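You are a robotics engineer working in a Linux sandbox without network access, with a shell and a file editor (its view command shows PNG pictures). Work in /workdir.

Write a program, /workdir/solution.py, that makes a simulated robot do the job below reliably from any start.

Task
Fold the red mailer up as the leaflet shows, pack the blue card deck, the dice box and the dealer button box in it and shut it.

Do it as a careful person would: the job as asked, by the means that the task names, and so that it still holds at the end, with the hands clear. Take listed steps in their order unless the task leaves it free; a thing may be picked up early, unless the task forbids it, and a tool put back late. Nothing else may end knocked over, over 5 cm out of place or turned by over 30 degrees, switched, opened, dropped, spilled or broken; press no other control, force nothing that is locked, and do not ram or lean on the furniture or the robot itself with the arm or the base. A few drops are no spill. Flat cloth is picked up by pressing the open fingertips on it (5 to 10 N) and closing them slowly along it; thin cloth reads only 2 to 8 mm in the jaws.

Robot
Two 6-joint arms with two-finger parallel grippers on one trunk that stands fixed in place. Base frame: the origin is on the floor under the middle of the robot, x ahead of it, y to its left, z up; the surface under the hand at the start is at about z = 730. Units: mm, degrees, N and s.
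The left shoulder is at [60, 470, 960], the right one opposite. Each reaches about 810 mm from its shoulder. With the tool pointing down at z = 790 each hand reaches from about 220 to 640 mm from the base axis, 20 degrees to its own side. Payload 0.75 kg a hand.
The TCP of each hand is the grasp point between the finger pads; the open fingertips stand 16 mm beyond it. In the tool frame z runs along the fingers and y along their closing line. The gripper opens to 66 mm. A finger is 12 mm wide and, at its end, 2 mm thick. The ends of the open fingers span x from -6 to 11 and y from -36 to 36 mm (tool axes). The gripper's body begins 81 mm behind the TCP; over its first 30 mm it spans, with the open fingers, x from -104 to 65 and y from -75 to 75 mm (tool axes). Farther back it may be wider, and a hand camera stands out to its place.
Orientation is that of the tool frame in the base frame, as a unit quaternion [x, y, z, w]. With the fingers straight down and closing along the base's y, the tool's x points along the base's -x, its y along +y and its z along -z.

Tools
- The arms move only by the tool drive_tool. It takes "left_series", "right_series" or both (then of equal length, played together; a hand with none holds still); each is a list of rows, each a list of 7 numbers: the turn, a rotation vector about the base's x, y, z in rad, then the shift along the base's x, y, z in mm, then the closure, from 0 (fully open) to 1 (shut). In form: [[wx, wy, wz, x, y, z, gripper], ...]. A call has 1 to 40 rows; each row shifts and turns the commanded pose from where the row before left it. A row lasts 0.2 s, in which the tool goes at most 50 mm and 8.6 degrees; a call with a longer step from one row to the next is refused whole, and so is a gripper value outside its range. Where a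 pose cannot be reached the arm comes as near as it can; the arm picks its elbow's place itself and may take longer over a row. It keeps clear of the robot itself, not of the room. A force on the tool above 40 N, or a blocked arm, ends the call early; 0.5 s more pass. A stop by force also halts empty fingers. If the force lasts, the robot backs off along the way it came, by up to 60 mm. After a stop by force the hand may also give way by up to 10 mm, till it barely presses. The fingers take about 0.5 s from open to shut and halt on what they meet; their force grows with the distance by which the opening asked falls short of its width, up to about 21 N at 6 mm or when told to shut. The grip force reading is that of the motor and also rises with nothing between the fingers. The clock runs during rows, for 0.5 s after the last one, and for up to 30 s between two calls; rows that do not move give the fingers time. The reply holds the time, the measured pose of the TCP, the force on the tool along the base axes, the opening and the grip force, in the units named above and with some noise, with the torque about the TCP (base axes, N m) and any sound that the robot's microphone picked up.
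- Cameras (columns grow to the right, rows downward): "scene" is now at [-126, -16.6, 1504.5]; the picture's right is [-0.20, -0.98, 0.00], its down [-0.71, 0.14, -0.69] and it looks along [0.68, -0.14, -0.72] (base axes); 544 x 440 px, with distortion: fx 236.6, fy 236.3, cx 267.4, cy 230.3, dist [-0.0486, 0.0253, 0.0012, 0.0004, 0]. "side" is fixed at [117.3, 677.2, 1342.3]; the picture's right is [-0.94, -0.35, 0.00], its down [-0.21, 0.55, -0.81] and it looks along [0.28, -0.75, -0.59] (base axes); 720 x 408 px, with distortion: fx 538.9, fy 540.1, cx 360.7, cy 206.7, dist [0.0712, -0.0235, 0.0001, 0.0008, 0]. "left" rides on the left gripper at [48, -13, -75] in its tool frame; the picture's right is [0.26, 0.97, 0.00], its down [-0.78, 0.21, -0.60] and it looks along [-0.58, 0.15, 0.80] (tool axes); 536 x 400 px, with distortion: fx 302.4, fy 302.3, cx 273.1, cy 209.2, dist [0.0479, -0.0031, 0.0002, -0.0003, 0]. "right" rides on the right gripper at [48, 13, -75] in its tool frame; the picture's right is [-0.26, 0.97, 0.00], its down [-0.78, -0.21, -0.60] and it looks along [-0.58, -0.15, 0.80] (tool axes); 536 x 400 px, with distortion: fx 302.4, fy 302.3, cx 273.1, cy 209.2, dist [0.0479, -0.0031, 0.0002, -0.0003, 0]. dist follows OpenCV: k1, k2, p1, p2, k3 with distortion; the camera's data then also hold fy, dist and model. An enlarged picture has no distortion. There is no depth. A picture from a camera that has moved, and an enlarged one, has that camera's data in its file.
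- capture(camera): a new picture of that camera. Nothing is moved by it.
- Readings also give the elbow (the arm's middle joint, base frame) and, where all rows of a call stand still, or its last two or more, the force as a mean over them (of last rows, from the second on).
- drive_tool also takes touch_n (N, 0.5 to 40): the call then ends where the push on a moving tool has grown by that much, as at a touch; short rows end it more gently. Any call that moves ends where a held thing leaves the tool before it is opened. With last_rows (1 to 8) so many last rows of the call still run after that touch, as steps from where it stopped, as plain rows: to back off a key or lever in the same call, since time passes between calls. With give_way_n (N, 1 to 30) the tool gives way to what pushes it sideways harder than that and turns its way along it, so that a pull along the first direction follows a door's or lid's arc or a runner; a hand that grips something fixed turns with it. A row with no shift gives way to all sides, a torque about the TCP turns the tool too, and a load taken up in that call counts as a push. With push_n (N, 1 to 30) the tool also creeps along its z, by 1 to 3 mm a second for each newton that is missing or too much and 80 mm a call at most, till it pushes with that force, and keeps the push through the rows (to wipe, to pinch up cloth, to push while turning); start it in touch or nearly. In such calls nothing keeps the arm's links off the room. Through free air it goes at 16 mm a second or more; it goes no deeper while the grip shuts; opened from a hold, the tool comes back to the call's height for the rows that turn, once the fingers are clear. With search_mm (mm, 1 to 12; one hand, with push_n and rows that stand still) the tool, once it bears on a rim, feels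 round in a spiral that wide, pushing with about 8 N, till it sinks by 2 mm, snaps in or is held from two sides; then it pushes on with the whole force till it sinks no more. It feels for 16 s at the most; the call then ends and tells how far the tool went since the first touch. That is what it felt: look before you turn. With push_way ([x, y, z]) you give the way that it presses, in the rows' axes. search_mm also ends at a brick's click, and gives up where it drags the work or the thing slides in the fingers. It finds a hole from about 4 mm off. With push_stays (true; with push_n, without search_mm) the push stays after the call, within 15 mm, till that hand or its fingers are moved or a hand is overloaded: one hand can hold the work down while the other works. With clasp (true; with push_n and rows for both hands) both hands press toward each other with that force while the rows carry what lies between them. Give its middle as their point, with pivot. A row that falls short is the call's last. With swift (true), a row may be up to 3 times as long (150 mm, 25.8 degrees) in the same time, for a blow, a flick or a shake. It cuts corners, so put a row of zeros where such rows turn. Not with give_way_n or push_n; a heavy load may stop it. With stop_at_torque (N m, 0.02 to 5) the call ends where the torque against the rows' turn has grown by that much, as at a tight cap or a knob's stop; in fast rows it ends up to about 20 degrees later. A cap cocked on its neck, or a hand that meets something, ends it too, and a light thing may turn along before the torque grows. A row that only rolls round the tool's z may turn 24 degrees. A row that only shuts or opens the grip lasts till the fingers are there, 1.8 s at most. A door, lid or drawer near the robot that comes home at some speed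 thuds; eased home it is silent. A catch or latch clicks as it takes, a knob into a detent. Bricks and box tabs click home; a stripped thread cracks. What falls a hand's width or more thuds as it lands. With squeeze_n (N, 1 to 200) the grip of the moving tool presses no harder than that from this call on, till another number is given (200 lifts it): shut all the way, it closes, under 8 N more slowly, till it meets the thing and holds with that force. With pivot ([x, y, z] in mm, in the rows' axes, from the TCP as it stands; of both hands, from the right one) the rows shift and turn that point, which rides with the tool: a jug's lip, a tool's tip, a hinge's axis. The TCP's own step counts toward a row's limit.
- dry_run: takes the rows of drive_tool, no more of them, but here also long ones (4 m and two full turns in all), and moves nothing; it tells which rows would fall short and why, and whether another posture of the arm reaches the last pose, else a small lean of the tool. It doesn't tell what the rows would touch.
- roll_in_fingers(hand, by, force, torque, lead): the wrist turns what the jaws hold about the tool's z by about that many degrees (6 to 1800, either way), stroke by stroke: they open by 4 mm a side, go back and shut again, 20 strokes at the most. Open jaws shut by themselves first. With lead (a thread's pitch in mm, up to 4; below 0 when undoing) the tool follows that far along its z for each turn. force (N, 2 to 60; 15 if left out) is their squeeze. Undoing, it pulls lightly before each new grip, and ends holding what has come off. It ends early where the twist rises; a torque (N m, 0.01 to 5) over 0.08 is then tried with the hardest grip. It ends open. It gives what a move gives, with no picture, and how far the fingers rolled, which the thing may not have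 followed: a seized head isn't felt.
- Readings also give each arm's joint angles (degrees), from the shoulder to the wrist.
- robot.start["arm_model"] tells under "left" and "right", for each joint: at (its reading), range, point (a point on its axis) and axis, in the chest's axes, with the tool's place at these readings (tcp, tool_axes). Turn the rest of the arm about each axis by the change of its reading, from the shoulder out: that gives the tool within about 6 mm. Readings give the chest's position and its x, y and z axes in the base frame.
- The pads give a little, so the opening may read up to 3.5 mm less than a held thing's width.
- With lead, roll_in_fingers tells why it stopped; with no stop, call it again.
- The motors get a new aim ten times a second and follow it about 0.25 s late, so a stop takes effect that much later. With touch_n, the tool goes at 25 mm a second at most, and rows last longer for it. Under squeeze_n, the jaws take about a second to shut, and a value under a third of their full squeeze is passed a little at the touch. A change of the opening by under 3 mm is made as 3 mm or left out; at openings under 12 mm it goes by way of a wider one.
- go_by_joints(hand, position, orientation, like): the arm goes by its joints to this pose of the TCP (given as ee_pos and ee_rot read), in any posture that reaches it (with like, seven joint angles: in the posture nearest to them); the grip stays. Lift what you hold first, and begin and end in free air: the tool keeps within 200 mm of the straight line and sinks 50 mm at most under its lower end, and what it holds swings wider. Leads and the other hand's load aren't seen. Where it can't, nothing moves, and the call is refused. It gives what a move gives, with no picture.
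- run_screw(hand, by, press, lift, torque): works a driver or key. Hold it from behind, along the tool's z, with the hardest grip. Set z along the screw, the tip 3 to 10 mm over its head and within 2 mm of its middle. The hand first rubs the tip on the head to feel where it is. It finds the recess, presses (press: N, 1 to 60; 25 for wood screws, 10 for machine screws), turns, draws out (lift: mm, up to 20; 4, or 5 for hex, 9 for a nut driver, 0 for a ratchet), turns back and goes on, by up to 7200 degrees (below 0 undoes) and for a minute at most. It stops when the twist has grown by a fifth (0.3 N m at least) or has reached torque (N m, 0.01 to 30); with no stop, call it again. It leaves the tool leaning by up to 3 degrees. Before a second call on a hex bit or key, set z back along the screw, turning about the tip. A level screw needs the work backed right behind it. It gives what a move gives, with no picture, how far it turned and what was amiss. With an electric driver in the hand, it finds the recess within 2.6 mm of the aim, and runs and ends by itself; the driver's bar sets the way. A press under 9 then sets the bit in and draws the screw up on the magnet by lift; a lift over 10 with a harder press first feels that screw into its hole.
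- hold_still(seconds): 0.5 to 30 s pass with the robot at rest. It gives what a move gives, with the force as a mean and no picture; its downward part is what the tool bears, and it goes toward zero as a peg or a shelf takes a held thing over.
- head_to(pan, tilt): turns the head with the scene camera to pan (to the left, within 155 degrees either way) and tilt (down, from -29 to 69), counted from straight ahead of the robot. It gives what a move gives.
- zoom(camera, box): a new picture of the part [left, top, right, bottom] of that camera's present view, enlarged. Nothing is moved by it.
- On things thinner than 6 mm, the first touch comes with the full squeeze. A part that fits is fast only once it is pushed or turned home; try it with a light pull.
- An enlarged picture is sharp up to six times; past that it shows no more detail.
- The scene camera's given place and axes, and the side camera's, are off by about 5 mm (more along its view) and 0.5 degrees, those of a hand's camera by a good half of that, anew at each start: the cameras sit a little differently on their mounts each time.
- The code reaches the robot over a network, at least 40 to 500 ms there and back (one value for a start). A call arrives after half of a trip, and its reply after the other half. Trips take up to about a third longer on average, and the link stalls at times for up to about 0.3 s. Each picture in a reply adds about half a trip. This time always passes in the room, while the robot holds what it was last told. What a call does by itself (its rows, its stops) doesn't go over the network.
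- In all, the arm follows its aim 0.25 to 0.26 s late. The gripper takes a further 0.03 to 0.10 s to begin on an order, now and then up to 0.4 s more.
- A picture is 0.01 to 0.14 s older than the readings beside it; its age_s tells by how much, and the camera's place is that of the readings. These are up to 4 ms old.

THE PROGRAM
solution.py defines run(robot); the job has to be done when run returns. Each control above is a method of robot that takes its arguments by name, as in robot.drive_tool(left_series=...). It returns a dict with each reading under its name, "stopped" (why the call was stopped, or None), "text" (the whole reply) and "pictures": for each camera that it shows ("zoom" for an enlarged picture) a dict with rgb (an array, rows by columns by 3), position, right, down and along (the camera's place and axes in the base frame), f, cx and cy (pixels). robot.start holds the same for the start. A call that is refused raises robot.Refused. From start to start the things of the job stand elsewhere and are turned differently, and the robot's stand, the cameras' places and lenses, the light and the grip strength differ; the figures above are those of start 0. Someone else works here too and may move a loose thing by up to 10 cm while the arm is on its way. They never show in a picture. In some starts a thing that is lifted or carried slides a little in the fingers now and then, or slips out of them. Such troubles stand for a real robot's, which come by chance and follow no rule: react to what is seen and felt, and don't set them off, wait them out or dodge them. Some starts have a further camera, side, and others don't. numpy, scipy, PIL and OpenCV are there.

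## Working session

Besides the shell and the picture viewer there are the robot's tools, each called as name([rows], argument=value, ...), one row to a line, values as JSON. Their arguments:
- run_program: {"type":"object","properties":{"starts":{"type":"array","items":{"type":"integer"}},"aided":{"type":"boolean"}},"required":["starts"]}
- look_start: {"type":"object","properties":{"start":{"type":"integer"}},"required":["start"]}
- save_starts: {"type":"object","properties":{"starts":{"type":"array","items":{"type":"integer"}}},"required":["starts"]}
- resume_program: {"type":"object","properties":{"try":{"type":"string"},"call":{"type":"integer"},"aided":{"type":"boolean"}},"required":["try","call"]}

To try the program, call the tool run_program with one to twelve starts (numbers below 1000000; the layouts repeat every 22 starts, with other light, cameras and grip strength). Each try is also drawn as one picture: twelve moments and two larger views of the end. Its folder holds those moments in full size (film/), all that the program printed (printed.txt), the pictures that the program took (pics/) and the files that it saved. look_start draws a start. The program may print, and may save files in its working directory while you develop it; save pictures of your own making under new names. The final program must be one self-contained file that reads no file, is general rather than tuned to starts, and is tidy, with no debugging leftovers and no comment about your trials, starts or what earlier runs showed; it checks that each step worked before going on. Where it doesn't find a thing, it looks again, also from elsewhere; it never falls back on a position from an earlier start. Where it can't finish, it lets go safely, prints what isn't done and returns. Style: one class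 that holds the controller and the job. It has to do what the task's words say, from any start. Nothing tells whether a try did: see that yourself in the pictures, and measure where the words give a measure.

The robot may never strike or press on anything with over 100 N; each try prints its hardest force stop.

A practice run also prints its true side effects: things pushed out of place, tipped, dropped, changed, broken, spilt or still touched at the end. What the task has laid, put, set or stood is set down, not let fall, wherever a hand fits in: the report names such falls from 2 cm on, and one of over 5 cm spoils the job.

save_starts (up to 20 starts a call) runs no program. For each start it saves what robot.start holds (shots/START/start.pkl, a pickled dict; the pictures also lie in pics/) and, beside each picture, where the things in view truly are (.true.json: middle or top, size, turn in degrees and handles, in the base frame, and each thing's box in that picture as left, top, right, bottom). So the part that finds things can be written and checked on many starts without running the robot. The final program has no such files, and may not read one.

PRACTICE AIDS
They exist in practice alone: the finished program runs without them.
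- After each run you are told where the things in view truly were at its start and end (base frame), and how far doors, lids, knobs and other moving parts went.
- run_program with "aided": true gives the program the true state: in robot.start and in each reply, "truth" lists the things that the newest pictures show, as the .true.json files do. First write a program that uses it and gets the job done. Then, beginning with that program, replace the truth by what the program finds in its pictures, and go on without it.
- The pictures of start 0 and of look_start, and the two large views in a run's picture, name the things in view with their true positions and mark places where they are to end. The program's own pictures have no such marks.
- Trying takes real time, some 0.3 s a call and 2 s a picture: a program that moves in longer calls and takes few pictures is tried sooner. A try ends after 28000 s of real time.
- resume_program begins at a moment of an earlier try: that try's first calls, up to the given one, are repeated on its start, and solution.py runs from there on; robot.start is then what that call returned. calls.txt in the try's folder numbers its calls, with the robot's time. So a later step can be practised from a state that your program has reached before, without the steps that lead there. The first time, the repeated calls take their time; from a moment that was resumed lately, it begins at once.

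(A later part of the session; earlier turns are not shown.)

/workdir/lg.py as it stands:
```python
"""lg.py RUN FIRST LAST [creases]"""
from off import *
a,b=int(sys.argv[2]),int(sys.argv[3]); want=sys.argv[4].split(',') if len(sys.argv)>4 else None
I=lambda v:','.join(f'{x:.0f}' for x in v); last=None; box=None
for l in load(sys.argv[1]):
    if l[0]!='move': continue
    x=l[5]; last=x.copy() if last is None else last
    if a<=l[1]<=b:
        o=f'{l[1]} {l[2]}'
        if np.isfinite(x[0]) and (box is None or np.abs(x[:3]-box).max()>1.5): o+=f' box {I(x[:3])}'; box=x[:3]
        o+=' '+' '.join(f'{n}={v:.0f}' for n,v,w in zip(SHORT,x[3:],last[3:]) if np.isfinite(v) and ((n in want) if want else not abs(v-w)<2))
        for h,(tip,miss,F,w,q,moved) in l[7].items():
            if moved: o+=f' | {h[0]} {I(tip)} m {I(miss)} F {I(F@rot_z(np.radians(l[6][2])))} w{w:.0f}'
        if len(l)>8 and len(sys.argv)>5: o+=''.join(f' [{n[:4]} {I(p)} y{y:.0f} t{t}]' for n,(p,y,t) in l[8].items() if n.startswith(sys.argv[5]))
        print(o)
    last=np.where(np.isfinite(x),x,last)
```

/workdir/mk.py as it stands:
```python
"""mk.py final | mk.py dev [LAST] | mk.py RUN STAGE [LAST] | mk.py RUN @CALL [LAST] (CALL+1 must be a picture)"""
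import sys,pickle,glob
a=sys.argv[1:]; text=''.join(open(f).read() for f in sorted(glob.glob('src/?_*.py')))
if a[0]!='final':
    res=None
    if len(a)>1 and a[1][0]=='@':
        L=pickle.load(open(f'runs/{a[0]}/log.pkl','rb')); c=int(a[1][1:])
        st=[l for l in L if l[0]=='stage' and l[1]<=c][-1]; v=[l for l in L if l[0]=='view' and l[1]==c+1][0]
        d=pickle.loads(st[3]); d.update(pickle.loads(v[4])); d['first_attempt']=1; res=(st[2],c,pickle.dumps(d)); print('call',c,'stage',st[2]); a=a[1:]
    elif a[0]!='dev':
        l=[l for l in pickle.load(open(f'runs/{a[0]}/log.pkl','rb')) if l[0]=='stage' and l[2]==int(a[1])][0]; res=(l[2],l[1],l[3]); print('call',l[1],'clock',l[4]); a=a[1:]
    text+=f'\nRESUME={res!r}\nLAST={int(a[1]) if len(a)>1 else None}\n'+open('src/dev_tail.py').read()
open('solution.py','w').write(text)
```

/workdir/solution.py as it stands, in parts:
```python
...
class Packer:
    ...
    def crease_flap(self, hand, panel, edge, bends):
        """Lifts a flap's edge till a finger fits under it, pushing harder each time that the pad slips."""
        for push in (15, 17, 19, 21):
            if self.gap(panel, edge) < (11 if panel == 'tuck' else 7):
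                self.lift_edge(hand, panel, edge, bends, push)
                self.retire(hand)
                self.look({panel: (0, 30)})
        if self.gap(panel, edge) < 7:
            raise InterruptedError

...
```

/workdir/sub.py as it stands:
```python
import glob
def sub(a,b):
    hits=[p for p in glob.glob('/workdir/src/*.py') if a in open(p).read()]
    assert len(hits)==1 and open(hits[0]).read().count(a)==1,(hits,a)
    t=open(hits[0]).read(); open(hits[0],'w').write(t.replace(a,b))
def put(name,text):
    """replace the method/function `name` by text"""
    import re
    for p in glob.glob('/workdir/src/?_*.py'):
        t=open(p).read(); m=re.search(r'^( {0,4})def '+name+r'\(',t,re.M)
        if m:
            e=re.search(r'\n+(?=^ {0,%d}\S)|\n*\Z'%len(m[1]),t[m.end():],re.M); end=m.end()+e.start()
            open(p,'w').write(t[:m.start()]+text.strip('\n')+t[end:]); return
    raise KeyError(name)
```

```bash
cd /workdir; cat src/a_head.py
```

```text
"""Folds the red mailer, packs the three things into it and shuts it.

Lengths are in mm, forces in N. The mailer's own axes have their origin under the middle of its floor:
u runs toward the lid, v to the left and w up. A waypoint is (position, orientation, closure, force).
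"""
from contextlib import suppress
from functools import partial

import cv2
import numpy as np
from scipy.ndimage import map_coordinates
from scipy.optimize import least_squares
from scipy.spatial.transform import Rotation

SIDE = {'left': 1, 'right': -1}
OTHER = {'left': 'right', 'right': 'left'}
TABLE = 730.0
UP = np.array([0.0, 0.0, 1.0])

# The arm: link lengths, and per joint its friction band, its sag under weight and its give under a push.
UPPER, UPPER_BEND, FORE, HAND = np.hypot(300, 60), np.arctan2(60, 300), 300.0, 199.75
PLAY = np.radians([0.29, 0.63, 0.38, 0.12, 0.12, 0.27])
SAG = np.radians([0, 0.21, 0.15, 1.1, 0.3, 0])
GIVE = 1 / np.array([100.0, 265, 300, 100, 80, 20])
OPENING, TIP = 66.0, 16.0
PLATE_EDGE = [(183, -900, 810), (183, 900, 810), (0, 900, 810), (0, -900, 810)]


def unit(v):
    v = np.asarray(v, float)
    return v / np.linalg.norm(v)


def turn(vector):
    return cv2.Rodrigues(np.asarray(vector, float))[0]


def turn_of(matrix):
    return Rotation.from_matrix(matrix).as_rotvec()


def rot_x(a):
    c, s = np.cos(a), np.sin(a)
    return np.array([[1, 0, 0], [0, c, -s], [0, s, c]])


def rot_y(a):
    c, s = np.cos(a), np.sin(a)
    return np.array([[c, 0, s], [0, 1, 0], [-s, 0, c]])


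def rot_z(a):
    c, s = np.cos(a), np.sin(a)
    return np.array([[c, -s, 0], [s, c, 0], [0, 0, 1]])


def frame(z, y):
    """The tool's orientation with its fingers along z, closing as nearly along y as may be."""
    z = unit(z)
    y = unit(np.asarray(y, float) - z * np.dot(y, z))
    return np.column_stack([np.cross(y, z), y, z])


def lean(tilt, toward):
    """The direction that leans from straight down by `tilt` degrees toward the bearing `toward`."""
    t, a = np.radians([tilt, toward])
    return np.array([np.sin(t) * np.cos(a), np.sin(t) * np.sin(a), -np.cos(t)])


def wrap(angle, period=360):
    return (angle + period / 2) % period - period / 2


def chain(hand, q):
    """The TCP, the tool's orientation, and a point on and the direction of each joint's axis."""
    s = -SIDE[hand]
    shoulder_turn = rot_z(s * q[0])
    fore_turn = shoulder_turn @ rot_y(q[1] + q[2])
    wrist_turn = fore_turn @ rot_z(s * q[3])
    R = wrist_turn @ rot_y(q[4]) @ rot_z(s * q[5])
    shoulder = np.array([60.0, -470.0 * s, 960.0])
    elbow = shoulder + (shoulder_turn @ rot_y(q[1] + UPPER_BEND))[:, 2] * UPPER
    wrist = elbow + fore_turn[:, 2] * FORE
    axes = [s * UP, shoulder_turn[:, 1], shoulder_turn[:, 1], s * fore_turn[:, 2], wrist_turn[:, 1], s * R[:, 2]]
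    return wrist + R[:, 2] * HAND, R, np.array([shoulder, shoulder, elbow, wrist, wrist, wrist]), np.array(axes)


def forward(hand, q):
    return chain(hand, q)[:2]


def inverse(hand, p, R):
    s = -SIDE[hand]
    w = p - R[:, 2] * HAND - [60.0, -470.0 * s, 960.0]
    heading, out = np.arctan2(w[1], w[0]), np.hypot(w[0], w[1])
    bend = np.arccos(np.clip((w @ w - UPPER ** 2 - FORE ** 2) / (2 * UPPER * FORE), -1, 1))
    slant = np.arctan2(out, w[2]) - np.arctan2(FORE * np.sin(bend), UPPER + FORE * np.cos(bend))
    M = (rot_z(heading) @ rot_y(slant + bend)).T @ R
    return np.array([s * heading, slant - UPPER_BEND, bend + UPPER_BEND, s * np.arctan2(M[1, 2], M[0, 2]),
                     np.arccos(np.clip(M[2, 2], -1, 1)), s * np.arctan2(M[2, 1], -M[2, 0])])


def weight_torque(hand, q):
    """The torque (N m) of the arm's own weight at each joint."""
    p, R, at, axes = chain(hand, q)
    torque = np.zeros(6)
    for centre, mass, n in (((at[1] + at[2]) / 2, 0.9, 2), ((at[2] + at[3]) / 2, 0.7, 3),
                            (p + R @ [-15, 0, -110], 0.7, 6)):
        arm = centre - at[:n]
        torque[:n] += (axes[:n, 0] * arm[:, 1] - axes[:n, 1] * arm[:, 0]) * mass * 9.81e-3
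    return torque


def bent(hand, q, errors):
    """The tool's true pose at the joint readings q. Errors: six offsets, six flexes, the shoulder's shift."""
    p, R = forward(hand, q + errors[:6] - errors[6:12] * weight_torque(hand, q))
    return p + errors[12:15], R


def blank_panels():
    """name: (parent, point on the crease, crease axis, outline), all in the flat blank's axes."""
    def both(half):
        return half + [(u, -v) for u, v in half[::-1]]
    panels = {
        'floor': (None, (0, 0), (0, 1), both([(-59, 98), (59, 98)])),
        'front': ('floor', (-59, 0), (0, 1), both([(-115, 0), (-118, 8), (-126.4, 12.5), (-126.4, 95), (-59, 95)])),
        'back': ('floor', (59, 0), (0, -1), both([(59, 95), (127, 95)])),
        'lid': ('back', (127, 0), (0, -1), both([(127, 87), (241.5, 87)])),
        'tuck': ('lid', (241.5, 0), (0, -1), both([(241.5, 82), (283, 82.2), (292.7, 79.3), (300, 72), (303, 62.5)]))}
    ear = [(61.5, 95), (62.5, 146), (67, 150.6), (108.7, 150.6), (122.8, 126), (124, 95)]
    wing = [(128.5, 87), (131.6, 98), (137.4, 110), (146.5, 122), (161.4, 135), (178, 145.8), (213.3, 145.8), (234.6, 87)]
    for hand, s in SIDE.items():
        for name, parent, crease, outline in (
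                ('front ear', 'front', 95, [(-u, v) for u, v in ear]),
                ('back ear', 'back', 95, ear),
                ('wing', 'lid', 87, wing),
                ('outer', 'floor', 98.3, [(-60, 98), (-60, 166.3), (60, 166.3), (60, 98)]),
                ('top', hand + ' outer', 166.3, [(-56, 166.3), (-56, 173.1), (56, 173.1), (56, 166.3)]),
                ('inner', hand + ' top', 173.1, [(-56, 173.1), (-53, 240), (53, 240), (56, 173.1)])):
            panels[hand + ' ' + name] = (parent, (0, s * crease), (s, 0), [(u, s * v) for u, v in outline])
    return panels


PANELS = blank_panels()
CREASES = list(PANELS)[1:]
CARD = 3.0


def fold(angles):
    """Each panel's turn and shift in the mailer's axes, for crease angles in degrees."""
    placed = {}
    for name, (parent, point, axis, _) in PANELS.items():
        R0, p0 = placed[parent] if parent else (np.eye(3), UP * CARD / 2)
        R = turn(np.radians(angles.get(name, 0)) * np.array([*axis, 0.0]))
        point = np.array([*point, 0.0])
        placed[name] = R0 @ R, p0 + R0 @ (point - R @ point)
    return placed


def outline_samples(pitch=4.0):
    """Short pieces of all outlines: their panel, middle, half length, outward normal and if they show the flutes."""
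    pieces = []
    for k, (name, (_, _, _, outline)) in enumerate(PANELS.items()):
        corners = np.array(outline, 'f4')
        sense = np.sign(cv2.contourArea(corners, True))
        for a, b in zip(corners, np.roll(corners, -1, 0)):
            n = int(np.ceil(np.linalg.norm(b - a) / pitch))
            for t in (np.arange(n) + 0.5) / n:
                middle, out = a + (b - a) * t, sense * unit([b[1] - a[1], a[0] - b[0]])
                beyond = tuple(map(float, middle + out))
                crease = any(cv2.pointPolygonTest(np.array(p[3], 'f4'), beyond, False) > 0 for p in PANELS.values())
                pieces.append((k, [*middle, 0], [*(b - a) / n / 2, 0], [*out, 0], not crease and abs(out[0]) > 0.6))
    return [np.array(column) for column in zip(*pieces)]


def panel_tables():
    """A raster of each panel's area in the flat blank, and which creases carry which panel."""
    areas, carried = np.zeros((len(PANELS), 640, 640), 'u1'), np.zeros((len(PANELS), len(CREASES)))
    for k, name in enumerate(PANELS):
        cv2.fillPoly(areas[k], [np.round(np.array(PANELS[name][3]) + 320).astype('i4')], 1)
        while name != 'floor':
            carried[k, CREASES.index(name)] = 1
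            name = PANELS[name][0]
    return areas, carried


EDGE_OF, EDGE_AT, EDGE_HALF, EDGE_OUT, EDGE_FLUTED = outline_samples()
AREAS, CARRIED = panel_tables()


def placed_panels(state):
    """All panels' turns and shifts in the base frame. A state is x, y, heading and the crease angles."""
    M = rot_z(np.radians(state[2]))
    turns, shifts = zip(*fold(dict(zip(CREASES, state[3:]))).values())
    return M @ np.array(turns), np.array(shifts) @ M.T + [state[0], state[1], TABLE]


def project(view, points):
    d = (np.asarray(points, float) - view['place']) @ view['axes'].T
    return view['centre'] + view['f'] * d[..., :2] / np.maximum(d[..., 2:], 5)


def shifted(view, by):
    """The view with its camera shifted by by[:3] and turned by by[3:]."""
    return dict(view, place=view['place'] + by[:3], axes=view['axes'] @ turn(by[3:]).T)


def true_camera(view, errors):
    """A camera's true place and axes. A hand's errors are those of its arm, then of its camera's mount."""
    place, axes = view['given']
    if view['camera'] == 'scene':
        return place + errors[:3], axes @ turn(errors[3:]).T
    (read_p, read_R), (p, R) = forward(view['camera'], view['joints']), bent(view['camera'], view['joints'], errors)
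    return p + R @ (read_R.T @ (place - read_p) + errors[15:18]), axes @ read_R @ turn(errors[18:]).T @ R.T


def redraw(image, view, other, size):
    """An image of one view as another view from the same place shows it."""
    source, target = (np.array([[v['f'], 0, v['centre'][0]], [0, v['f'], v['centre'][1]], [0, 0, 1]]) @ v['axes']
                      for v in (view, other))
    return cv2.warpPerspective(image, target @ np.linalg.inv(source), size)


def overhead(view, middle, size, pitch, angle=0.0):
    """The view redrawn as from straight above: the level plane round `middle` at `pitch` mm a pixel."""
    c, s = np.cos(np.radians(angle)), np.sin(np.radians(angle))
    size = tuple(int(side / pitch) for side in size)
    plan = dict(place=view['place'], axes=np.array([[c, s, 0], [s, -c, 0], [0, 0, -1]]), centre=np.zeros(2),
                f=(view['place'][2] - middle[2]) / pitch)
    plan['centre'] = (np.array(size) - 1) / 2 - project(plan, middle)
    return dict(plan, **{key: redraw(view[key], view, plan, size) for key in ('rgb', 'card', 'clear')})


def on_level(view, pixel, z):
    ray = np.array([*(np.asarray(pixel) - view['centre']) / view['f'], 1]) @ view['axes']
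    return view['place'] + ray * (z - view['place'][2]) / ray[2]


def draw_mailer(view, state, fine=2):
    """The card as the view would show it (1 red, 0 not), with its edge pieces and which of them are in sight."""
    turns, shifts = placed_panels(state)
    height, width = view['clear'].shape
    image = np.zeros((height * fine, width * fine), 'u1')

    def pixels(points):
        return np.round((np.clip(project(view, points), -2000, 2000) * fine + (fine - 1) / 2) * 16).astype('i4')

    for R, p, (_, _, _, outline) in zip(turns, shifts, PANELS.values()):
        middle = np.array(outline) @ R[:, :2].T + p
        upper, lower = pixels(middle + R[:, 2] * CARD / 2), pixels(middle - R[:, 2] * CARD / 2)
        rims = np.stack([upper, np.roll(upper, 1, 0), np.roll(lower, 1, 0), lower], 1)
        for polygon in (upper, lower, *rims):
            cv2.fillPoly(image, [polygon], 255, shift=4)
    slit = int(2 * fine * view['f'] / max(80, (shifts[0] - view['place']) @ view['axes'][2]))
    image = cv2.morphologyEx(image, cv2.MORPH_CLOSE, np.ones((2 * slit + 1, 2 * slit + 1), 'u1'))
    at, half, out = (np.einsum('nij,nj->ni', turns[EDGE_OF], v) for v in (EDGE_AT, EDGE_HALF, EDGE_OUT))
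    at += shifts[EDGE_OF]
    ray = at - view['place']
    seen = ray @ view['axes'][2] > 30
    for k, (R, p) in enumerate(zip(turns, shifts)):
        reach = ((p - view['place']) @ R[:, 2]) / (ray @ R[:, 2] + 1e-9)
        hit = np.clip((view['place'] + ray * reach[:, None] - p) @ R[:, :2] + 320.5, 0, 639).astype(int)
        seen &= ~((reach > 0) & ((1 - reach) * np.linalg.norm(ray, axis=1) > 3) & (AREAS[k, hit[:, 1], hit[:, 0]] > 0))
    cut = seen & EDGE_FLUTED & ((ray * out).sum(1) < 0) & (at[:, 2] > TABLE + 6)
    across = turns[EDGE_OF, :, 2] * CARD * 0.4
    corners = np.stack([at + half + across, at - half + across, at - half - across, at + half - across], 1)
    cv2.fillPoly(image, list(pixels(corners[cut])), 80, shift=4)
    return cv2.resize(image, (width, height), interpolation=cv2.INTER_AREA).astype('f4') / 255, at, half, seen


def blur(image, sigma):
    return cv2.GaussianBlur(image, (0, 0), sigma)


def match_edges(view, state, scale, reach):
    """Slides the drawn edges across the picture: the pieces that were found, where, and their normals."""
    drawn, at, half, seen = draw_mailer(view, state)
    pieces = np.nonzero(seen)[0]
    middle = project(view, at[pieces])
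    normal = (project(view, at[pieces] + half[pieces]) - middle)[:, ::-1] * [1, -1]
    normal /= np.linalg.norm(normal, axis=1, keepdims=True) + 1e-9
    n = int(reach / scale * 2)

    def profile(image, count):
        along = middle[:, None] + normal[:, None] * (np.arange(-count, count + 1) * scale / 2)[:, None]
        return map_coordinates(image, [along[..., 1], along[..., 0]], order=1)

    pattern = profile(blur(drawn, 0.8 * scale), 8)
    shown, clear = (np.lib.stride_tricks.sliding_window_view(profile(image, n + 8), 17, axis=1)
                    for image in (blur(view['card'], 0.5 * scale), view['clear']))
    cost = (clear * (shown - pattern[:, None]) ** 2).mean(2) + (1 - clear.mean(2)) * pattern.var(1)[:, None] * 0.8
    rows = np.arange(len(pieces))
    best = (cost + pattern.var(1)[:, None] * 0.3 * np.linspace(-1, 1, 2 * n + 1) ** 2).argmin(1)
    inner = np.clip(best, 1, 2 * n - 1)
    before, here, after = (cost[rows, inner + k] for k in (-1, 0, 1))
    offset = (inner - n + np.clip((before - after) / (2 * (before - 2 * here + after) + 1e-9), -1, 1)) * scale / 2
    centred = np.abs(np.diff(pattern[:, 4:13], axis=1)).sum(1) > 0.3
    usable = centred & (clear[rows, best].min(1) > 0.9) & (clear[:, n, 8] > 0.5)
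    found = usable & (best == inner) & (here < 0.7 * pattern.var(1))
    return pieces[found], (middle + normal * offset[:, None])[found], normal[found], usable.sum()


def edge_misses(view, state, pieces, targets, normals):
    """How far the pieces lie from their matches, and how that changes with the state and with the camera."""
    turns, shifts = placed_panels(state)
    at = np.einsum('nij,nj->ni', turns[EDGE_OF[pieces]], EDGE_AT[pieces]) + shifts[EDGE_OF[pieces]]
    d = (at - view['place']) @ view['axes'].T
    pull = np.c_[normals, -(normals * d[:, :2]).sum(1) / d[:, 2]] * (view['f'] / d[:, 2:]) @ view['axes']
    hinge = np.array([R @ [*p[1], 0] for R, p in zip(turns, PANELS.values())]) + shifts
    axis = np.array([R @ [*p[2], 0] for R, p in zip(turns, PANELS.values())])
    swing = np.einsum('nki,ni->nk', np.cross(axis[1:], at[:, None] - hinge[1:]), pull) * CARRIED[EDGE_OF[pieces]]
    by_state = np.c_[pull[:, :2], np.radians(np.c_[np.cross(at - shifts[0], pull)[:, 2], swing])]
    by_camera = -np.c_[pull, np.cross(at - view['place'], pull)]
    return ((project(view, at) - targets) * normals).sum(1), by_state, by_camera


def fit_mailer(views, state, spread, passes, expected=None):
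    """Fits the state, and each camera's error, to the views; `spread` is how far each value may be expected to stray.

    Gives the state, the cameras' errors, their joint covariance, and the number and share of the edges that fit."""
    n = len(state)
    prior = np.r_[state if expected is None else expected, np.zeros(6 * len(views))]
    stiffness = np.diag(1 / np.concatenate([spread, *(view['spread'] for view in views)]) ** 2)
    x = np.r_[state, prior[n:]]
    for scale, reach in passes:
        matches = [match_edges(shifted(view, x[n + 6 * k:][:6]), x[:n], scale, reach) for k, view in enumerate(views)]
        for width in (reach / 2, reach / 4, reach / 6, reach / 6):
            normal, gradient, good = stiffness.copy(), stiffness @ (x - prior), 0
            for k, (view, match) in enumerate(zip(views, matches)):
                miss, by_state, by_camera = edge_misses(shifted(view, x[n + 6 * k:][:6]), x[:n], *match[:3])
                slope = np.zeros((len(miss), len(x)))
                slope[:, :n], slope[:, n + 6 * k:n + 6 * k + 6] = by_state, by_camera
                weight = 0.4 / scale ** 2 / (1 + (miss / (1.5 * width)) ** 2) ** 2
                normal += slope.T * weight @ slope
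                gradient += slope.T @ (weight * miss)
                good += int((np.abs(miss) < 1.5).sum())
            x = x - np.linalg.solve(normal, gradient)
    return x[:n], x[n:].reshape(-1, 6), np.linalg.inv(normal), good, good / max(1, sum(m[3] for m in matches))


def mismatch(views, state):
    """How much of the views the drawn card gets wrong, in mm² at the mailer."""
    total = 0.0
    for view in views:
        wrong = blur((draw_mailer(view, state, 1)[0] - view['card']) * view['clear'], 1.2) ** 2
        total += wrong.sum() * (np.linalg.norm(view['place'] - [*state[:2], TABLE]) / view['f']) ** 2
    return total


def search_mailer(view, state, headings):
    """The place and heading at which the mailer, folded as in `state`, covers the most card and the least else."""
    plan = overhead(view, np.array([330.0, 0.0, TABLE]), (1100, 1500), 4)
    evidence = (2 * plan['card'] - 1) * plan['clear']
    best = (-np.inf, state)
    for heading in headings:
        trial = np.r_[330.0, 0.0, heading, state[3:]]
        drawn = draw_mailer(plan, trial, 1)[0]
        x, y, w, h = cv2.boundingRect((drawn > 0).astype('u1'))
        _, score, _, (i, j) = cv2.minMaxLoc(cv2.matchTemplate(evidence, drawn[y:y + h, x:x + w], cv2.TM_CCORR))
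        if score > best[0]:
            best = score, trial + np.r_[4 * (i - x), -4 * (j - y), np.zeros(len(state) - 2)]
    return best[1]


def block(x, y, z):
    return np.array([(a, b, c) for a in np.linspace(*x, 3) for b in np.linspace(*y, 3) for c in np.linspace(*z, 3)])


def hand_parts(hand, opening):
    """Convex pieces that hold the gripper, as points in the tool's axes."""
    finger = np.vstack([block((-7, 11), (-1, 3), (TIP, TIP)), block((-27, 27), (-1, 25), (-80, -42))])
    finger[:, 1] += opening / 2
    return [finger, finger * [1, -1, 1], block((-29, 29), (-76, 76), (-102, -76)),
            np.vstack([block((-107, -55), (-24, 24), (-130, -82)), block((-30, 0), (-20, 20), (-150, -100))]),
            np.vstack([block((42, 67), (2, 27), (-97, -70)), block((10, 20), (0, 15), (-110, -95))]) * [1, -SIDE[hand], 1],
            block((-42, 32), (-36, 36), (-225, -100))]


# The things to pack: their size, where each goes in the mailer, and how well a picture must match its top.
THINGS = {'blue card deck': (89, 58, 18), 'dice box': (88, 36, 18), 'dealer button box': (54, 54, 17)}
BERTHS = {'blue card deck': (0, 28, 3), 'dice box': (0, -38, 3), 'dealer button box': (0, 28, 21)}
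LIKENESS = {'blue card deck': 0.45, 'dice box': 0.52, 'dealer button box': 0.57}


def symmetry(name):
    return 90 if THINGS[name][0] == THINGS[name][1] else 180


def slopes(image, floor):
    """The directions in which an image brightens, and those of its edges with the angle doubled; up to 1 long."""
    gy, gx = np.gradient(np.atleast_3d(image), axis=(0, 1))
    steep = gx ** 2 + gy ** 2 + floor ** 2
    k = gx.shape[2] // 2
    return np.dstack([np.dstack([gx[..., k], gy[..., k]]) / np.sqrt(steep[..., k:k + 1]),
                      np.dstack([(gx ** 2 - gy ** 2).sum(2), (2 * gx * gy).sum(2)]) / steep.sum(2)[..., None]])


def thing_top(name, pitch):
    """The slopes of the print on a thing's top and the edges of its outline, its length along the columns."""
    length, width = THINGS[name][:2]
    v, u = ((np.arange(4 * n) - (4 * n - 1) / 2) * pitch / 4 for n in (int(width / pitch) + 6, int(length / pitch) + 6))
    v = v[:, None]

    def box(half_length, half_width, middle=0):
        return (np.abs(u) < half_length) & (np.abs(v - middle) < half_width)

    if name == 'blue card deck':
        bright = box(38.5, 24.5) ^ box(32, 19.5) ^ box(28, 16) ^ box(26, 14.2) ^ (np.hypot(u / 11, v / 10) < 1)
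    elif name == 'dice box':
        off = wrap(u, 15.3)
        bright = 0.4 * box(35, 4, -10) + (box(38, 6.7, 6.5) & (np.abs(off) < 6.5) & (np.hypot(off, v - 6.5) > 1.9))
        bright = 1 - bright
    else:
        bright = (np.hypot(u, v) < 22.8) - 0.4 * box(17.5, 3)
    drawn = [blur(cv2.resize(image.astype('f4'), None, fx=0.25, fy=0.25, interpolation=cv2.INTER_AREA), 0.8)
             for image in (bright, box(length / 2, width / 2))]
    top = np.dstack([slopes(drawn[0], 0.2)[..., :2], 0.7 * slopes(drawn[1], 0.2)[..., 2:]])
    return top / np.linalg.norm(top, axis=2).sum()


def match_top(view, name, middle, span, pitch, angles):
    top, best = thing_top(name, pitch), (-1.0, None)
    sigma = max(0.5, 0.7 * pitch * view['f'] / np.linalg.norm(view['place'] - middle))
    view = dict(view, rgb=np.log(blur(view['rgb'], sigma) + 12))
    for angle in angles:
        plan = overhead(view, middle, np.array(top.shape[1::-1]) * pitch + 2 * span, pitch, angle)
        scores = cv2.matchTemplate(slopes(plan['rgb'], 0.03) * plan['clear'][..., None], top, cv2.TM_CCORR)
        _, score, _, corner = cv2.minMaxLoc(scores)
        if score > best[0]:
            best = score, np.r_[on_level(plan, corner + (np.array(top.shape[1::-1]) - 1) / 2, middle[2])[:2], angle]
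    return best


def match_thing(view, name, middle, span):
    """The x, y and bearing of a thing whose top lies within `span` of `middle` and level with it; None if not seen."""
    _, rough = match_top(view, name, middle, span, 2, range(0, 360, 6))
    angles = rough[2] + np.add.outer((0, 180), np.arange(-6, 7)).ravel()
    score, place = match_top(view, name, np.r_[rough[:2], middle[2]], 20, 1, angles)
    return place if score > LIKENESS[name] else None


# Poses of the left hand from which it looks at the flat blank to find its own errors: place, fingers, closing line.
SURVEY = [((420, 280, 890), (0.34, -0.93, -0.17), (-0.76, -0.37, 0.54)),
          ((400, 130, 890), (-0.66, -0.38, -0.64), (-0.44, 0.89, -0.08)),
          ((280, 30, 905), (0.06, -0.07, -1.0), (-0.17, 0.98, -0.08)),
          ((380, 80, 890), (0.54, 0.45, -0.71), (0.64, -0.77, 0.0)),
          ((440, 100, 925), (0.06, -0.07, -1.0), (0.17, -0.98, 0.08)),
          ((320, 180, 915), (0.0, -0.5, -0.87), (0.77, 0.56, -0.32)),
          ((310, 270, 890), (-0.17, -0.97, -0.17), (-0.56, 0.24, -0.79))]
ARM_SPREAD = np.r_[np.radians([2] * 6), np.radians([0.01, 0.15, 0.15, 0.4, 0.4, 0.4]), 2, 2, 2]
CAMERA_SPREAD = {'hand': np.repeat([2.5, np.radians(0.35)], 3), 'scene': np.repeat([6, np.radians(0.6)], 3)}
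FIRST_PASSES = [(6, 48), (4, 28), (2, 12), (1, 6), (1, 4)]
FAR_LIMIT = 606
CROSSWISE, SQUARE = np.array([355.0, -10.0, 89.0]), np.array([358.0, 0.0, 0.0])
```

```bash
cd /workdir && cat src/d_job.py src/z_end.py
```

```text
    # ---- Handling the things

    def grasp_bearing(self, name, place):
        """Of the ways to take a thing across its width, the one with the least turn that leaves the fingers room."""
        def cost(bearing):
            tips = place[:2] + np.outer((34, -34), rot_z(np.radians(bearing))[:2, 1])
            gaps = [(np.abs((tips - at[:2]) @ rot_z(np.radians(at[2]))[:2, :2]) - np.divide(THINGS[other][:2], 2)).max(1)
                    for other, at in self.things.items() if other != name]
            return abs(bearing) + 20 * max(0, 12 - np.min(gaps))

        return min(wrap(place[2] + np.array([0, symmetry(name)]), 180), key=cost)

    def grasp_pose(self, place, height, grip, short=0, force=0):
        """The waypoint with the fingertips round a thing at `place` (x, y, bearing), `height` over the table.

        The fingers lean along the thing where the arm's reach or the lid call for that."""
        M = rot_z(np.radians(place[2]))
        R = M @ frame(lean(self.slant, 0), (0, 1, 0))
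        return np.array([*place[:2], TABLE + height]) - M[:, 0] * short - R[:, 2] * TIP, R, grip, force

    def holds(self, hand, name):
        return -5 < self.width(hand) - THINGS[name][1] < 2

    def grasp(self, name, hand, place, rest, wide):
        """From just over a thing that lies `rest` above the table, grips and lifts it; tells if it is held."""
        def over(height, grip):
            return self.grasp_pose(place, rest + height, grip)

        self.goto({hand: [over(27, wide)]}, 1.5, speed=8)
        self.move({hand: [over(4, wide)]}, speed=6)
        if self.miss(hand)[2] > 6:
            return False
        self.exits[hand] = [over(4, 1)] + [over(4, wide)] * 3 + [over(45, wide)]
        self.move({hand: [over(4, 1)]}, rest=3)
        self.move({hand: [over(20, 1)]}, speed=8)
        return self.holds(hand, name)

    def pick(self, name, hand):
        """Takes a thing from the table, looking at it on the way down; tells if it is held."""
        wide = max(0, 1 - (THINGS[name][1] + 22) / OPENING)
        place = np.r_[self.things[name][:2], self.grasp_bearing(name, self.things[name])]
        for height, span, tolerance in ((105, 25, 5), (42, 10, 2)):
            self.goto({hand: [self.grasp_pose(place, height, wide, height * np.radians(self.slant + 14))]}, tolerance)
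            seen = match_thing(self.capture(hand), name, np.r_[place[:2], TABLE + THINGS[name][2]], span)
            if seen is None:
                return False
            off = np.r_[seen[:2] - place[:2], wrap(seen[2] - place[2], symmetry(name))]
            if np.abs(off).max() > span:
                return False
            place = place + off
        return self.grasp(name, hand, place, 0, wide)

    def carry(self, name, hand, path, tolerance=6, speed=20):
        """Moves a held thing; if it has slipped out, the attempt ends."""
        self.goto({hand: path}, tolerance, speed=speed)
        if not self.holds(hand, name):
            self.exits[hand] = [(self.aim[hand][0] + 20 * UP, self.aim[hand][1], None, 0)]
            raise InterruptedError

    def set_aside(self, name):
        """Sets a thing down out of the way of the folding."""
        for other in THINGS:
            if other == name or other not in self.things:
                self.find_thing(other)
        x, y, _ = self.things[name]
        if x > 505 and not -310 < y < 360:
            return True
        hand = 'left' if y > 0 else 'right'
        self.slant = np.interp(np.hypot(x - 60, abs(y) - 470), [430, 520], [0, 16])
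        if self.pick(name, hand):
            others = [place[:2] for other, place in self.things.items() if other != name]
            slots = [np.array([540, SIDE[hand] * y, 0]) for y in range(400 if hand == 'left' else 345, 580, 20)]
            slot = max(slots, key=lambda slot: min(100, *(np.linalg.norm(slot[:2] - other) for other in others)))
            p, R = self.aim[hand]
            self.exits[hand] = [self.grasp_pose(slot, *step) for step in ((36, 1), (4, 1), (4, 0), (4, 0), (4, 0), (45, 0))]
            self.carry(name, hand, [(p + 16 * UP, R, 1, 0), self.exits[hand][0]])
            self.move({hand: [self.grasp_pose(slot, 4, 1)]}, speed=6, rest=1)
            del self.exits[hand][:2]
        self.release(hand)
        return False

    # ---- Moving the mailer

    def slide_track(self, goal, count):
        """Poses that lead the blank to the goal and keep its far edge off the leaflet."""
        def extent(heading):
            return (EDGE_AT @ rot_z(np.radians(heading))[0]).max()
        track = np.linspace(self.state[:3], goal, count)
        limit = np.maximum(FAR_LIMIT, self.state[0] + extent(self.state[2]) - 3 * np.arange(count))
        track[:, 0] = np.minimum(track[:, 0], limit - [extent(heading) for heading in track[:, 2]])
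        return track

    def press_ways(self, track):
        """For each hand, the way of a spot on the blank that it can follow all along the track; None if there is none."""
        inland = cv2.erode(AREAS.max(0), np.ones((41, 41), 'u1'))
        spots = np.array([(u, v, 0) for u in range(-100, 300, 20) for v in range(-210, 211, 20)
                          if inland[v + 320, u + 320] and not (abs(u) < 70 and 75 < abs(v) < 108)])
        ways = np.array([spots @ rot_z(np.radians(a)).T + [x, y, TABLE] for x, y, a in track])
        fits = [(ways[..., 0] > 243).all(0) & (np.linalg.norm(ways[..., :2] - [60, 470 * s], axis=2) < 590).all(0)
                for s in SIDE.values()]
        apart = (ways[:, :, None, 1] - ways[:, None, :, 1]).min(0)
        cost = np.linalg.norm((spots[:, None] + spots) / 2 - [60, 0, 0], axis=2) + 2 * np.abs(apart - 200)
        cost[~(fits[0][:, None] & fits[1] & (apart > 145))] = np.inf
        if cost.min() < np.inf:
            return {h: ways[:, k] for h, k in zip(SIDE, np.unravel_index(cost.argmin(), cost.shape))}

    def slide(self, ways):
        """Both hands press on the flat blank with their shut fingertips and lead it along their ways."""
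        def press(hand, k, height, force=0, pull=0):
            way, s = ways[hand], SIDE[hand]
            R = frame(lean(np.interp(np.linalg.norm(way[k, :2] - [60, 470 * s]), [420, 590], [8, 18]), -85 * s), (0, 1, 0))
            ahead = way[min(k + 1, len(way) - 1)] - way[max(k - 1, 0)]
            return way[k] + UP * height - R[:, 2] * TIP, R, 1, pull * ahead / (np.linalg.norm(ahead) + 0.5) - force * UP

        unmoved = self.hover({h: [press(h, 0, 80), press(h, 0, 15)] for h in SIDE})
        if unmoved:
            self.move({h: [press(h, 0, 4), press(h, 0, 3, 18)] for h in SIDE}, speed=5)
            self.move({h: [press(h, k, 3, 18, 6) for k in range(1, len(ways[h]))] for h in SIDE}, speed=50, rest=1)
        self.release(*SIDE)
        return unmoved

    def is_at(self, goal, within=20, turned=8):
        off = np.abs(goal - self.state[:3])
        return off[:2].max() < within and off[2] < turned

    def turn_blank(self):
        """Turns the blank so that its front wall faces the right hand and its lid the left."""
        self.look()
        if self.is_at(CROSSWISE, 14, 7):
            return True
        off = CROSSWISE - self.state[:3]
        off += np.clip(off, -5, 5) * [1, 1, 1.6]
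        for farthest, most in ((250, 60), (250, 40), (120, 40), (120, 20), (120, 0), (50, 0)):
            step = np.r_[off[:2] * min(1, farthest / np.linalg.norm(off[:2])), np.clip(off[2], -most, most)]
            track = self.slide_track(self.state[:3] + step, int((np.linalg.norm(step[:2]) + 2.5 * abs(step[2])) / 8) + 3)
            ways = self.press_ways(track)
            if ways:
                if self.slide(ways):
                    self.state[:3] += (track[-1] - self.state[:3]) * 0.85
                return False
        raise RuntimeError('the blank lies out of reach')

    def carry_box(self, goal):
        """Leads the mailer to the goal by its front wall."""
        def wall(angle, height, grip):
            return self.on('front', {'front': angle}, (-59 - height, -25, 0), (1, 0, 0), (0, 0, -1), grip)

        if self.hover({'right': [wall(85, 105, 0.3)]}):
            angle = max(self.angle('front'), 68)
            self.goto({'right': [wall(angle, 85, 0.3)]})
            self.move({'right': [wall(angle, 42, 0.3)]}, speed=12)
            self.move({'right': [wall(angle, 42, 1)]}, rest=3)
            start, path = self.state[:3].copy(), []
            for t in np.linspace(0, 1, 9)[1:]:
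                self.state[:3] = start + (goal - start) * t
                path.append(wall(angle + (90 - angle) * t, 42, 1))
            self.exits['right'] = [wall(88, 42, 0.4)] * 3 + [wall(88, 100, 0.4)]
            self.move({'right': path}, speed=10, spin=4, rest=1)
            self.expect({'front': 86})
        self.release('right')

    def square_up(self):
        """Turns the mailer back so that its front wall faces the robot."""
        self.look()
        if self.is_at(SQUARE, 12, 5):
            return True
        self.carry_box(SQUARE)
        return False

    # ---- The job

    def plan(self):
        """The steps. Each looks at how things stand, tells if it is done, and if not, makes one attempt."""
        return [('finding the mailer', self.calibrate),
                *((f'setting the {name} aside', partial(self.set_aside, name)) for name in THINGS),
                ('turning the blank', self.turn_blank),
                ('the front wall', self.fold_front),
                ('the back wall', self.fold_back),
                ('turning the mailer back', self.square_up),
                ('the ears', self.fold_ears),
                *((f'the {hand} wall', partial(self.roll_side, hand)) for hand in ('right', 'left')),
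                *((f'packing the {name}', partial(self.pack, name)) for name in THINGS),
                ('the wings and the tuck flap', self.fold_flaps),
                ('shutting the lid', self.shut_lid)]

    def let_go(self):
        for hand in sorted(SIDE, key=lambda hand: hand in self.exits):
            for _ in range(3):
                try:
                    self.release(hand)
                    break
                except InterruptedError:
                    continue

    def persist(self, step):
        for self.attempt in range(10):
            try:
                if step():
                    return
            except InterruptedError:
                self.let_go()
        raise RuntimeError('no attempt worked')

    def work(self):
        plan = self.plan()
        for k, (_, step) in enumerate(plan):
            try:
                self.persist(step)
            except RuntimeError as trouble:
                self.let_go()
                print(f'Stopped: {trouble}. Not done: ' + ', '.join(name for name, _ in plan[k:]) + '.')
                return
        print('The mailer is folded, packed and shut.')


def run(robot):
    Packer(robot).work()
```

```bash
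cd /workdir && grep -h "!!" runs/0{57,58,59,63,64,70}_*/say.txt | sed -E 's/^ +!! [0-9]+ //; s/ [0-9]+ \[/ [/; s/[0-9]+(\.[0-9]+)?/N/g' | cut -c1-150 | sort | uniq -c | sort -rn | head -30; grep -E "!!.*(carry|grasp|lay_in|set_aside|goto|bring).*" runs/0{57,58,59,63,64,70}_*/say.txt | cut -c1-220 | head -30
```

```text
     91 latch_side ['heard: click, click']
     15 bend_knee ['stopped in row N (left hand): the held thing left the tool; the commanded pose is now the measured one']
     12 bend_knee ['stopped in row N (right hand): the held thing left the tool; the commanded pose is now the measured one']
      9 lift_edge ['stopped in row N (left hand): the force on the tool passed its limit at N N (the readings are from after the stop); the commanded pose is 
      8 latch_side ['stopped in row N (left hand): the force on the tool passed its limit at N N (the readings are from after the stop); the commanded pose is
      5 move ['stopped in row N (right hand): the held thing left the tool; the commanded pose is now the measured one']
      5 latch_side ['stopped in row N (right hand): the force on the tool passed its limit at N N (the readings are from after the stop); the commanded pose i
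      4 tuck_in ['stopped in row N (right hand): the held thing left the tool; the commanded pose is now the measured one']
      4 goto ['stopped in row N (left hand): the held thing left the tool; the commanded pose is now the measured one']
      3 slide ["right hand out of reach, approached as far as the arm can: row N (row N: the arm would meet the robot's body; short by N mm and N degrees)"]
      3 push_ear ['stopped in row N (left hand): the force on the tool passed its limit at N N (the readings are from after the stop); the commanded pose is n
      3 latch_side ['heard: click, click', 'stopped in row N (left hand): the force on the tool passed its limit at N N (the readings are from after the stop)
      3 goto ['stopped in row N (right hand): the held thing left the tool; the commanded pose is now the measured one']
      2 latch_side ['heard: click, click', 'stopped in row N (right hand): the force on the tool passed its limit at N N (the readings are from after the stop
      2 bend_knee ['stopped in row N (left hand): the force on the tool passed its limit at N N (the readings are from after the stop); the commanded pose is 
      1 press_lid ['stopped in row N (right hand): the held thing left the tool; the commanded pose is now the measured one']
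runs/057_start2/say.txt:  !! 49 goto 552 ['stopped in row 10 (left hand): the held thing left the tool; the commanded pose is now the measured one']
runs/057_start6/say.txt:  !! 67 goto 552 ['stopped in row 4 (right hand): the held thing left the tool; the commanded pose is now the measured one']
runs/057_start6/say.txt:  !! 154 goto 552 ['stopped in row 5 (right hand): the held thing left the tool; the commanded pose is now the measured one']
runs/058_start6/say.txt:  !! 65 goto 569 ['stopped in row 5 (right hand): the held thing left the tool; the commanded pose is now the measured one']
runs/058_start9/say.txt:  !! 328 goto 569 ['stopped in row 13 (left hand): the held thing left the tool; the commanded pose is now the measured one']
runs/059_start7/say.txt:  !! 50 goto 572 ['stopped in row 11 (left hand): the held thing left the tool; the commanded pose is now the measured one']
runs/059_start9/say.txt:  !! 52 goto 572 ['stopped in row 14 (left hand): the held thing left the tool; the commanded pose is now the measured one']
```

```bash
cd /workdir && python lg.py 058_start9 322 345 F blue | cut -c1-170; python lg.py 059_start9 47 56 F blue | cut -c1-170;  python lg.py 059_start7 46 53 F blue| cut -c1-170; for r in runs/0{63,64,70}_*; do echo -n "$(basename $r):$(grep -c found $r/say.txt) "; done
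```

```text
322 pick box 368,-3,0  | l 151,400,43 m 1,-1,1 F -8,2,4 w66 [blue 180,399,9 y89 t0]
324 grasp  | l 175,401,27 m -0,0,-0 F -8,0,3 w66 [blue 180,399,9 y89 t0]
325 grasp  | l 177,402,7 m 2,1,3 F -4,1,4 w66 [blue 180,399,9 y89 t0]
326 grasp  | l 177,401,6 m 2,1,2 F -6,2,5 w57 [blue 180,399,9 y89 t0]
327 grasp  | l 175,400,20 m 0,-0,0 F 10,-2,-7 w57 [blue 177,398,23 y89 t0]
329 move F=89 | l -11,197,31 m -2,1,-1 F -5,7,3 w0 [blue 70,281,9 y90 t0]
329 carry F=89 | l -11,197,31 m -2,1,-1 F -5,7,3 w0 [blue 70,281,9 y90 t0]
330 release F=89 | r -66,-396,231 m 3,2,-3 F 0,1,-5 w29 [blue 70,281,9 y90 t0]
331 retire F=89 | r -65,-395,181 m 4,2,-3 F 1,1,4 w29 [blue 70,281,9 y90 t0]
332 release F=89 | l -9,195,51 m -1,0,-0 F -0,2,-6 w0 [blue 70,281,9 y90 t0]
333 retire  | l -63,403,184 m -0,1,0 F 5,-2,-1 w0 [blue 70,281,9 y90 t0]
337 pick F=89 | l 0,284,103 m -2,0,-2 F -5,5,1 w66 [blue 70,281,9 y90 t0]
339 pick F=89 | l 43,285,42 m 2,1,0 F -5,4,3 w66 [blue 70,281,9 y90 t0]
340 pick F=89 | l 43,282,42 m 2,-1,0 F 2,1,1 w66 [blue 70,281,9 y90 t0]
341 pick F=89 | l 41,282,43 m 0,-1,1 F 5,-4,-6 w66 [blue 70,281,9 y90 t0]
343 grasp F=89 | l 64,282,27 m -2,-1,-0 F -6,4,3 w66 [blue 70,281,9 y90 t0]
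344 grasp F=89 | l 67,283,27 m 1,-0,-0 F -5,4,4 w66 [blue 70,281,9 y90 t0]
345 grasp F=89 | l 67,283,5 m 1,0,1 F -2,2,5 w66 [blue 70,281,9 y90 t0]
48 grasp box 313,-12,-26  | l -45,353,28 m 1,0,1 F 3,-1,3 w66 [blue -40,352,9 y162 t0]
49 grasp  | l -45,353,5 m 0,1,1 F 2,-1,3 w66 [blue -40,352,9 y162 t0]
50 grasp  | l -46,353,4 m -1,1,0 F -2,-1,7 w57 [blue -40,352,9 y162 t0]
51 grasp  | l -49,353,18 m -3,0,-2 F 6,-0,-7 w57 [blue -43,352,22 y162 t1]
53 move  | l 28,469,35 m -1,-1,-1 F -10,-4,2 w0 [blue -1,415,9 y122 t0]
53 carry  | l 28,469,35 m -1,-1,-1 F -10,-4,2 w0 [blue -1,415,9 y122 t0]
54 release  | r 161,-353,226 m -0,0,-4 F 1,-1,-4 w66 [blue -1,415,9 y122 t0]
55 retire  | r 158,-352,181 m -1,3,-3 F -1,1,3 w66 [blue -1,415,9 y122 t0]
56 release  | l 28,471,53 m -1,0,-3 F 2,-0,-5 w0 [blue -1,415,9 y122 t0]
46 grasp box 352,54,-40 F=0 | l 28,299,27 m 1,0,0 F -11,-2,3 w66 [blue 29,298,9 y141 t0]
47 grasp F=0 | l 28,299,5 m 1,0,1 F -10,-3,4 w66 [blue 29,298,9 y141 t0]
48 grasp F=0 | l 29,299,5 m 1,0,1 F -8,-2,5 w57 [blue 30,298,9 y141 t0]
49 grasp F=0 | l 27,299,17 m -0,0,-3 F 13,3,-7 w57 [blue 29,298,21 y141 t0]
51 move F=0 | l -73,385,33 m -2,-1,-3 F 9,4,-5 w0 [blue -19,334,9 y118 t0]
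51 carry F=0 | l -73,385,33 m -2,-1,-3 F 9,4,-5 w0 [blue -19,334,9 y118 t0]
52 release F=0 | r 247,-384,230 m -0,-1,-1 F 2,-1,-4 w66 [blue -19,334,9 y118 t0]
53 retire F=0 | r 245,-388,181 m 0,-1,-3 F 0,1,4 w66 [blue -19,334,9 y118 t0]
063_start1:11 063_start16:10 063_start17:11 063_start18:12 063_start19:11 063_start4:12 063_start5:11 063_start6:10 064_start22:12 064_start24:10 064_start25:11 064_start26:11 064_start30:11 064_start32:11 064_start33:11 064_start34:11 064_start35:12 064_start40:11 070_start45:12 070_start46:10 070_start49:12 070_start50:10 070_start51:11 070_start53:11 070_start55:11 070_start58:12 070_start59:7 070_start60:11 070_start61:12 070_start63:11 
```

```bash
cd /workdir && python - <<'E'
from sub import *
sub("for push in (15, 17, 19, 21):","for push in (13.5, 16, 19, 21):")
E
python mk.py final; awk 'length>120{print FILENAME":"FNR": "length}' src/?_*.py | wc -l; awk 'length>120{print FILENAME":"FNR":"$0}' src/?_*.py; python - <<'E'
import ast,re,collections
t=open('solution.py').read(); tree=ast.parse(t)
names=collections.Counter(re.findall(r'[A-Za-z_]\w*',t))
for n in ast.walk(tree):
    if isinstance(n,(ast.FunctionDef,)) and names[n.name]<2: print('unused fn',n.name)
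    if isinstance(n,ast.FunctionDef):
        used=collections.Counter(x.id for x in ast.walk(n) if isinstance(x,ast.Name) and isinstance(x.ctx,ast.Load))
        for a in n.args.args:
            if a.arg not in used and a.arg!='self': print('unused arg',n.name,a.arg)
        for x in ast.walk(n):
            if isinstance(x,ast.Name) and isinstance(x.ctx,ast.Store) and x.id not in used and x.id!='_': print('unused var',n.name,x.id)
for n in tree.body:
    if isinstance(n,ast.Assign):
        for x in ast.walk(n):
            if isinstance(x,ast.Name) and isinstance(x.ctx,ast.Store) and names[x.id]<2: print('unused const',x.id)
E
```

```text
26
src/a_head.py:131:    wing = [(128.5, 87), (131.6, 98), (137.4, 110), (146.5, 122), (161.4, 135), (178, 145.8), (213.3, 145.8), (234.6, 87)]
src/a_head.py:375:            np.vstack([block((42, 67), (2, 27), (-97, -70)), block((10, 20), (0, 15), (-110, -95))]) * [1, -SIDE[hand], 1],
src/c_see.py:21:            rgb, clear = (cv2.undistort(image, lens, np.asarray(picture['dist']), None, ideal) for image in (rgb, clear))
src/c_see.py:154:                out.append(firmness @ np.r_[p - M @ (place - middle) - middle - [*blank[:2], 0], turn_of(A.T @ axes @ M.T)])
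src/d_job.py:8:            gaps = [(np.abs((tips - at[:2]) @ rot_z(np.radians(at[2]))[:2, :2]) - np.divide(THINGS[other][:2], 2)).max(1)
src/d_job.py:76:            self.exits[hand] = [self.grasp_pose(slot, *step) for step in ((36, 1), (4, 1), (4, 0), (4, 0), (4, 0), (45, 0))]
src/d_job.py:95:        """For each hand, the way of a spot on the blank that it can follow all along the track; None if there is none."""
src/d_job.py:112:            R = frame(lean(np.interp(np.linalg.norm(way[k, :2] - [60, 470 * s]), [420, 590], [8, 18]), -85 * s), (0, 1, 0))
src/d_job.py:136:            track = self.slide_track(self.state[:3] + step, int((np.linalg.norm(step[:2]) + 2.5 * abs(step[2])) / 8) + 3)
src/e_fold.py:20:        """Raises a flat flap by friction, with the pad of the outer finger pressed on its cut edge, till it is creased."""
src/e_fold.py:97:        self.sweep('right', [[key(angle)] for angle in (20, 35, 55, 75, 95, 115, 135, 150, 160, 164) if angle > start], 6)
src/e_fold.py:138:        strokes = [[key(angle) for angle in stroke if angle > start] for stroke in ((38, 60, 75), (90, 110), (128,), (140,), (150,))]
src/e_fold.py:169:        keys = np.transpose([(0, 46, -90, 0), (50, 42, -88, 0), (90, 24, -85, 25), (120, 17, -40, 55), (160, 25, -25, 75)]
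src/e_fold.py:196:        self.look({'front': (55, 95), **{f'{hand} {wall} ear': (-45, 110) for hand in SIDE for wall in ('front', 'back')}})
src/f_walls.py:60:        self.move({'left': [lid(*angles, 72, 1) for angles in np.linspace((back, bend), (aim, 84 - aim), 4)[1:]]}, speed=8)
src/f_walls.py:97:        self.move({hand: [roll(*key, firm=True) for key in ((107, 19, 29), (121, 21, 22), (135, 24, 13), (150, 27, 3))]},
src/f_walls.py:179:        """How far a thing in the mailer lies from its berth: along u, along v and in degrees; None if it isn't seen there."""
src/f_walls.py:185:                return np.array([u - BERTHS[name][0], v - BERTHS[name][1], wrap(place[2] - self.state[2], symmetry(name))])
src/f_walls.py:200:        """Picks a thing up, lifts it over the side wall, and looks how it sits in the fingers before setting it down."""
src/f_walls.py:204:            self.exits[hand] = [self.berth_pose(-8, s * 195, *step) for step in ((95, 1), (4, 1), (4, 0), (4, 0), (4, 0), (60, 0))]
src/f_walls.py:206:            self.carry(name, hand, [(p + 12 * UP, R, 1, 0), self.berth_pose(40, s * 250, 32), self.berth_pose(-8, s * 195, 32)])
src/f_walls.py:220:        place, wide = np.r_[self.point((0, v, 0))[:2], self.state[2] + off[2]], max(0, 1 - (THINGS[name][1] + 12) / OPENING)
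src/f_walls.py:271:        self.move({'right': [tuck(angle, 61, 1) for angle in (*np.linspace(start, 120, 7), *[120] * 12, 100, 80, 66)]}, speed=8)
src/f_walls.py:280:            return self.on('lid', {'lid': bend + give}, (127 + along, s * v, off), (0, -s, 0), (0, 0, -s), grip, -s * front)
src/f_walls.py:318:        self.move({'right': [self.at((55, -250, 205), (0.34, 0.93, -0.25), (0.76, -0.37, -0.54), 0)]}, speed=30, spin=8, rest=2)
src/f_walls.py:328:        return self.on('lid', {'lid': angle}, (201, -v, 2 if grip == 1 else 5), (-0.36, 1, 0), (0, 0, -1), grip, force=force)
unused var outline_samples name
unused fn run
unused fn __init__
```

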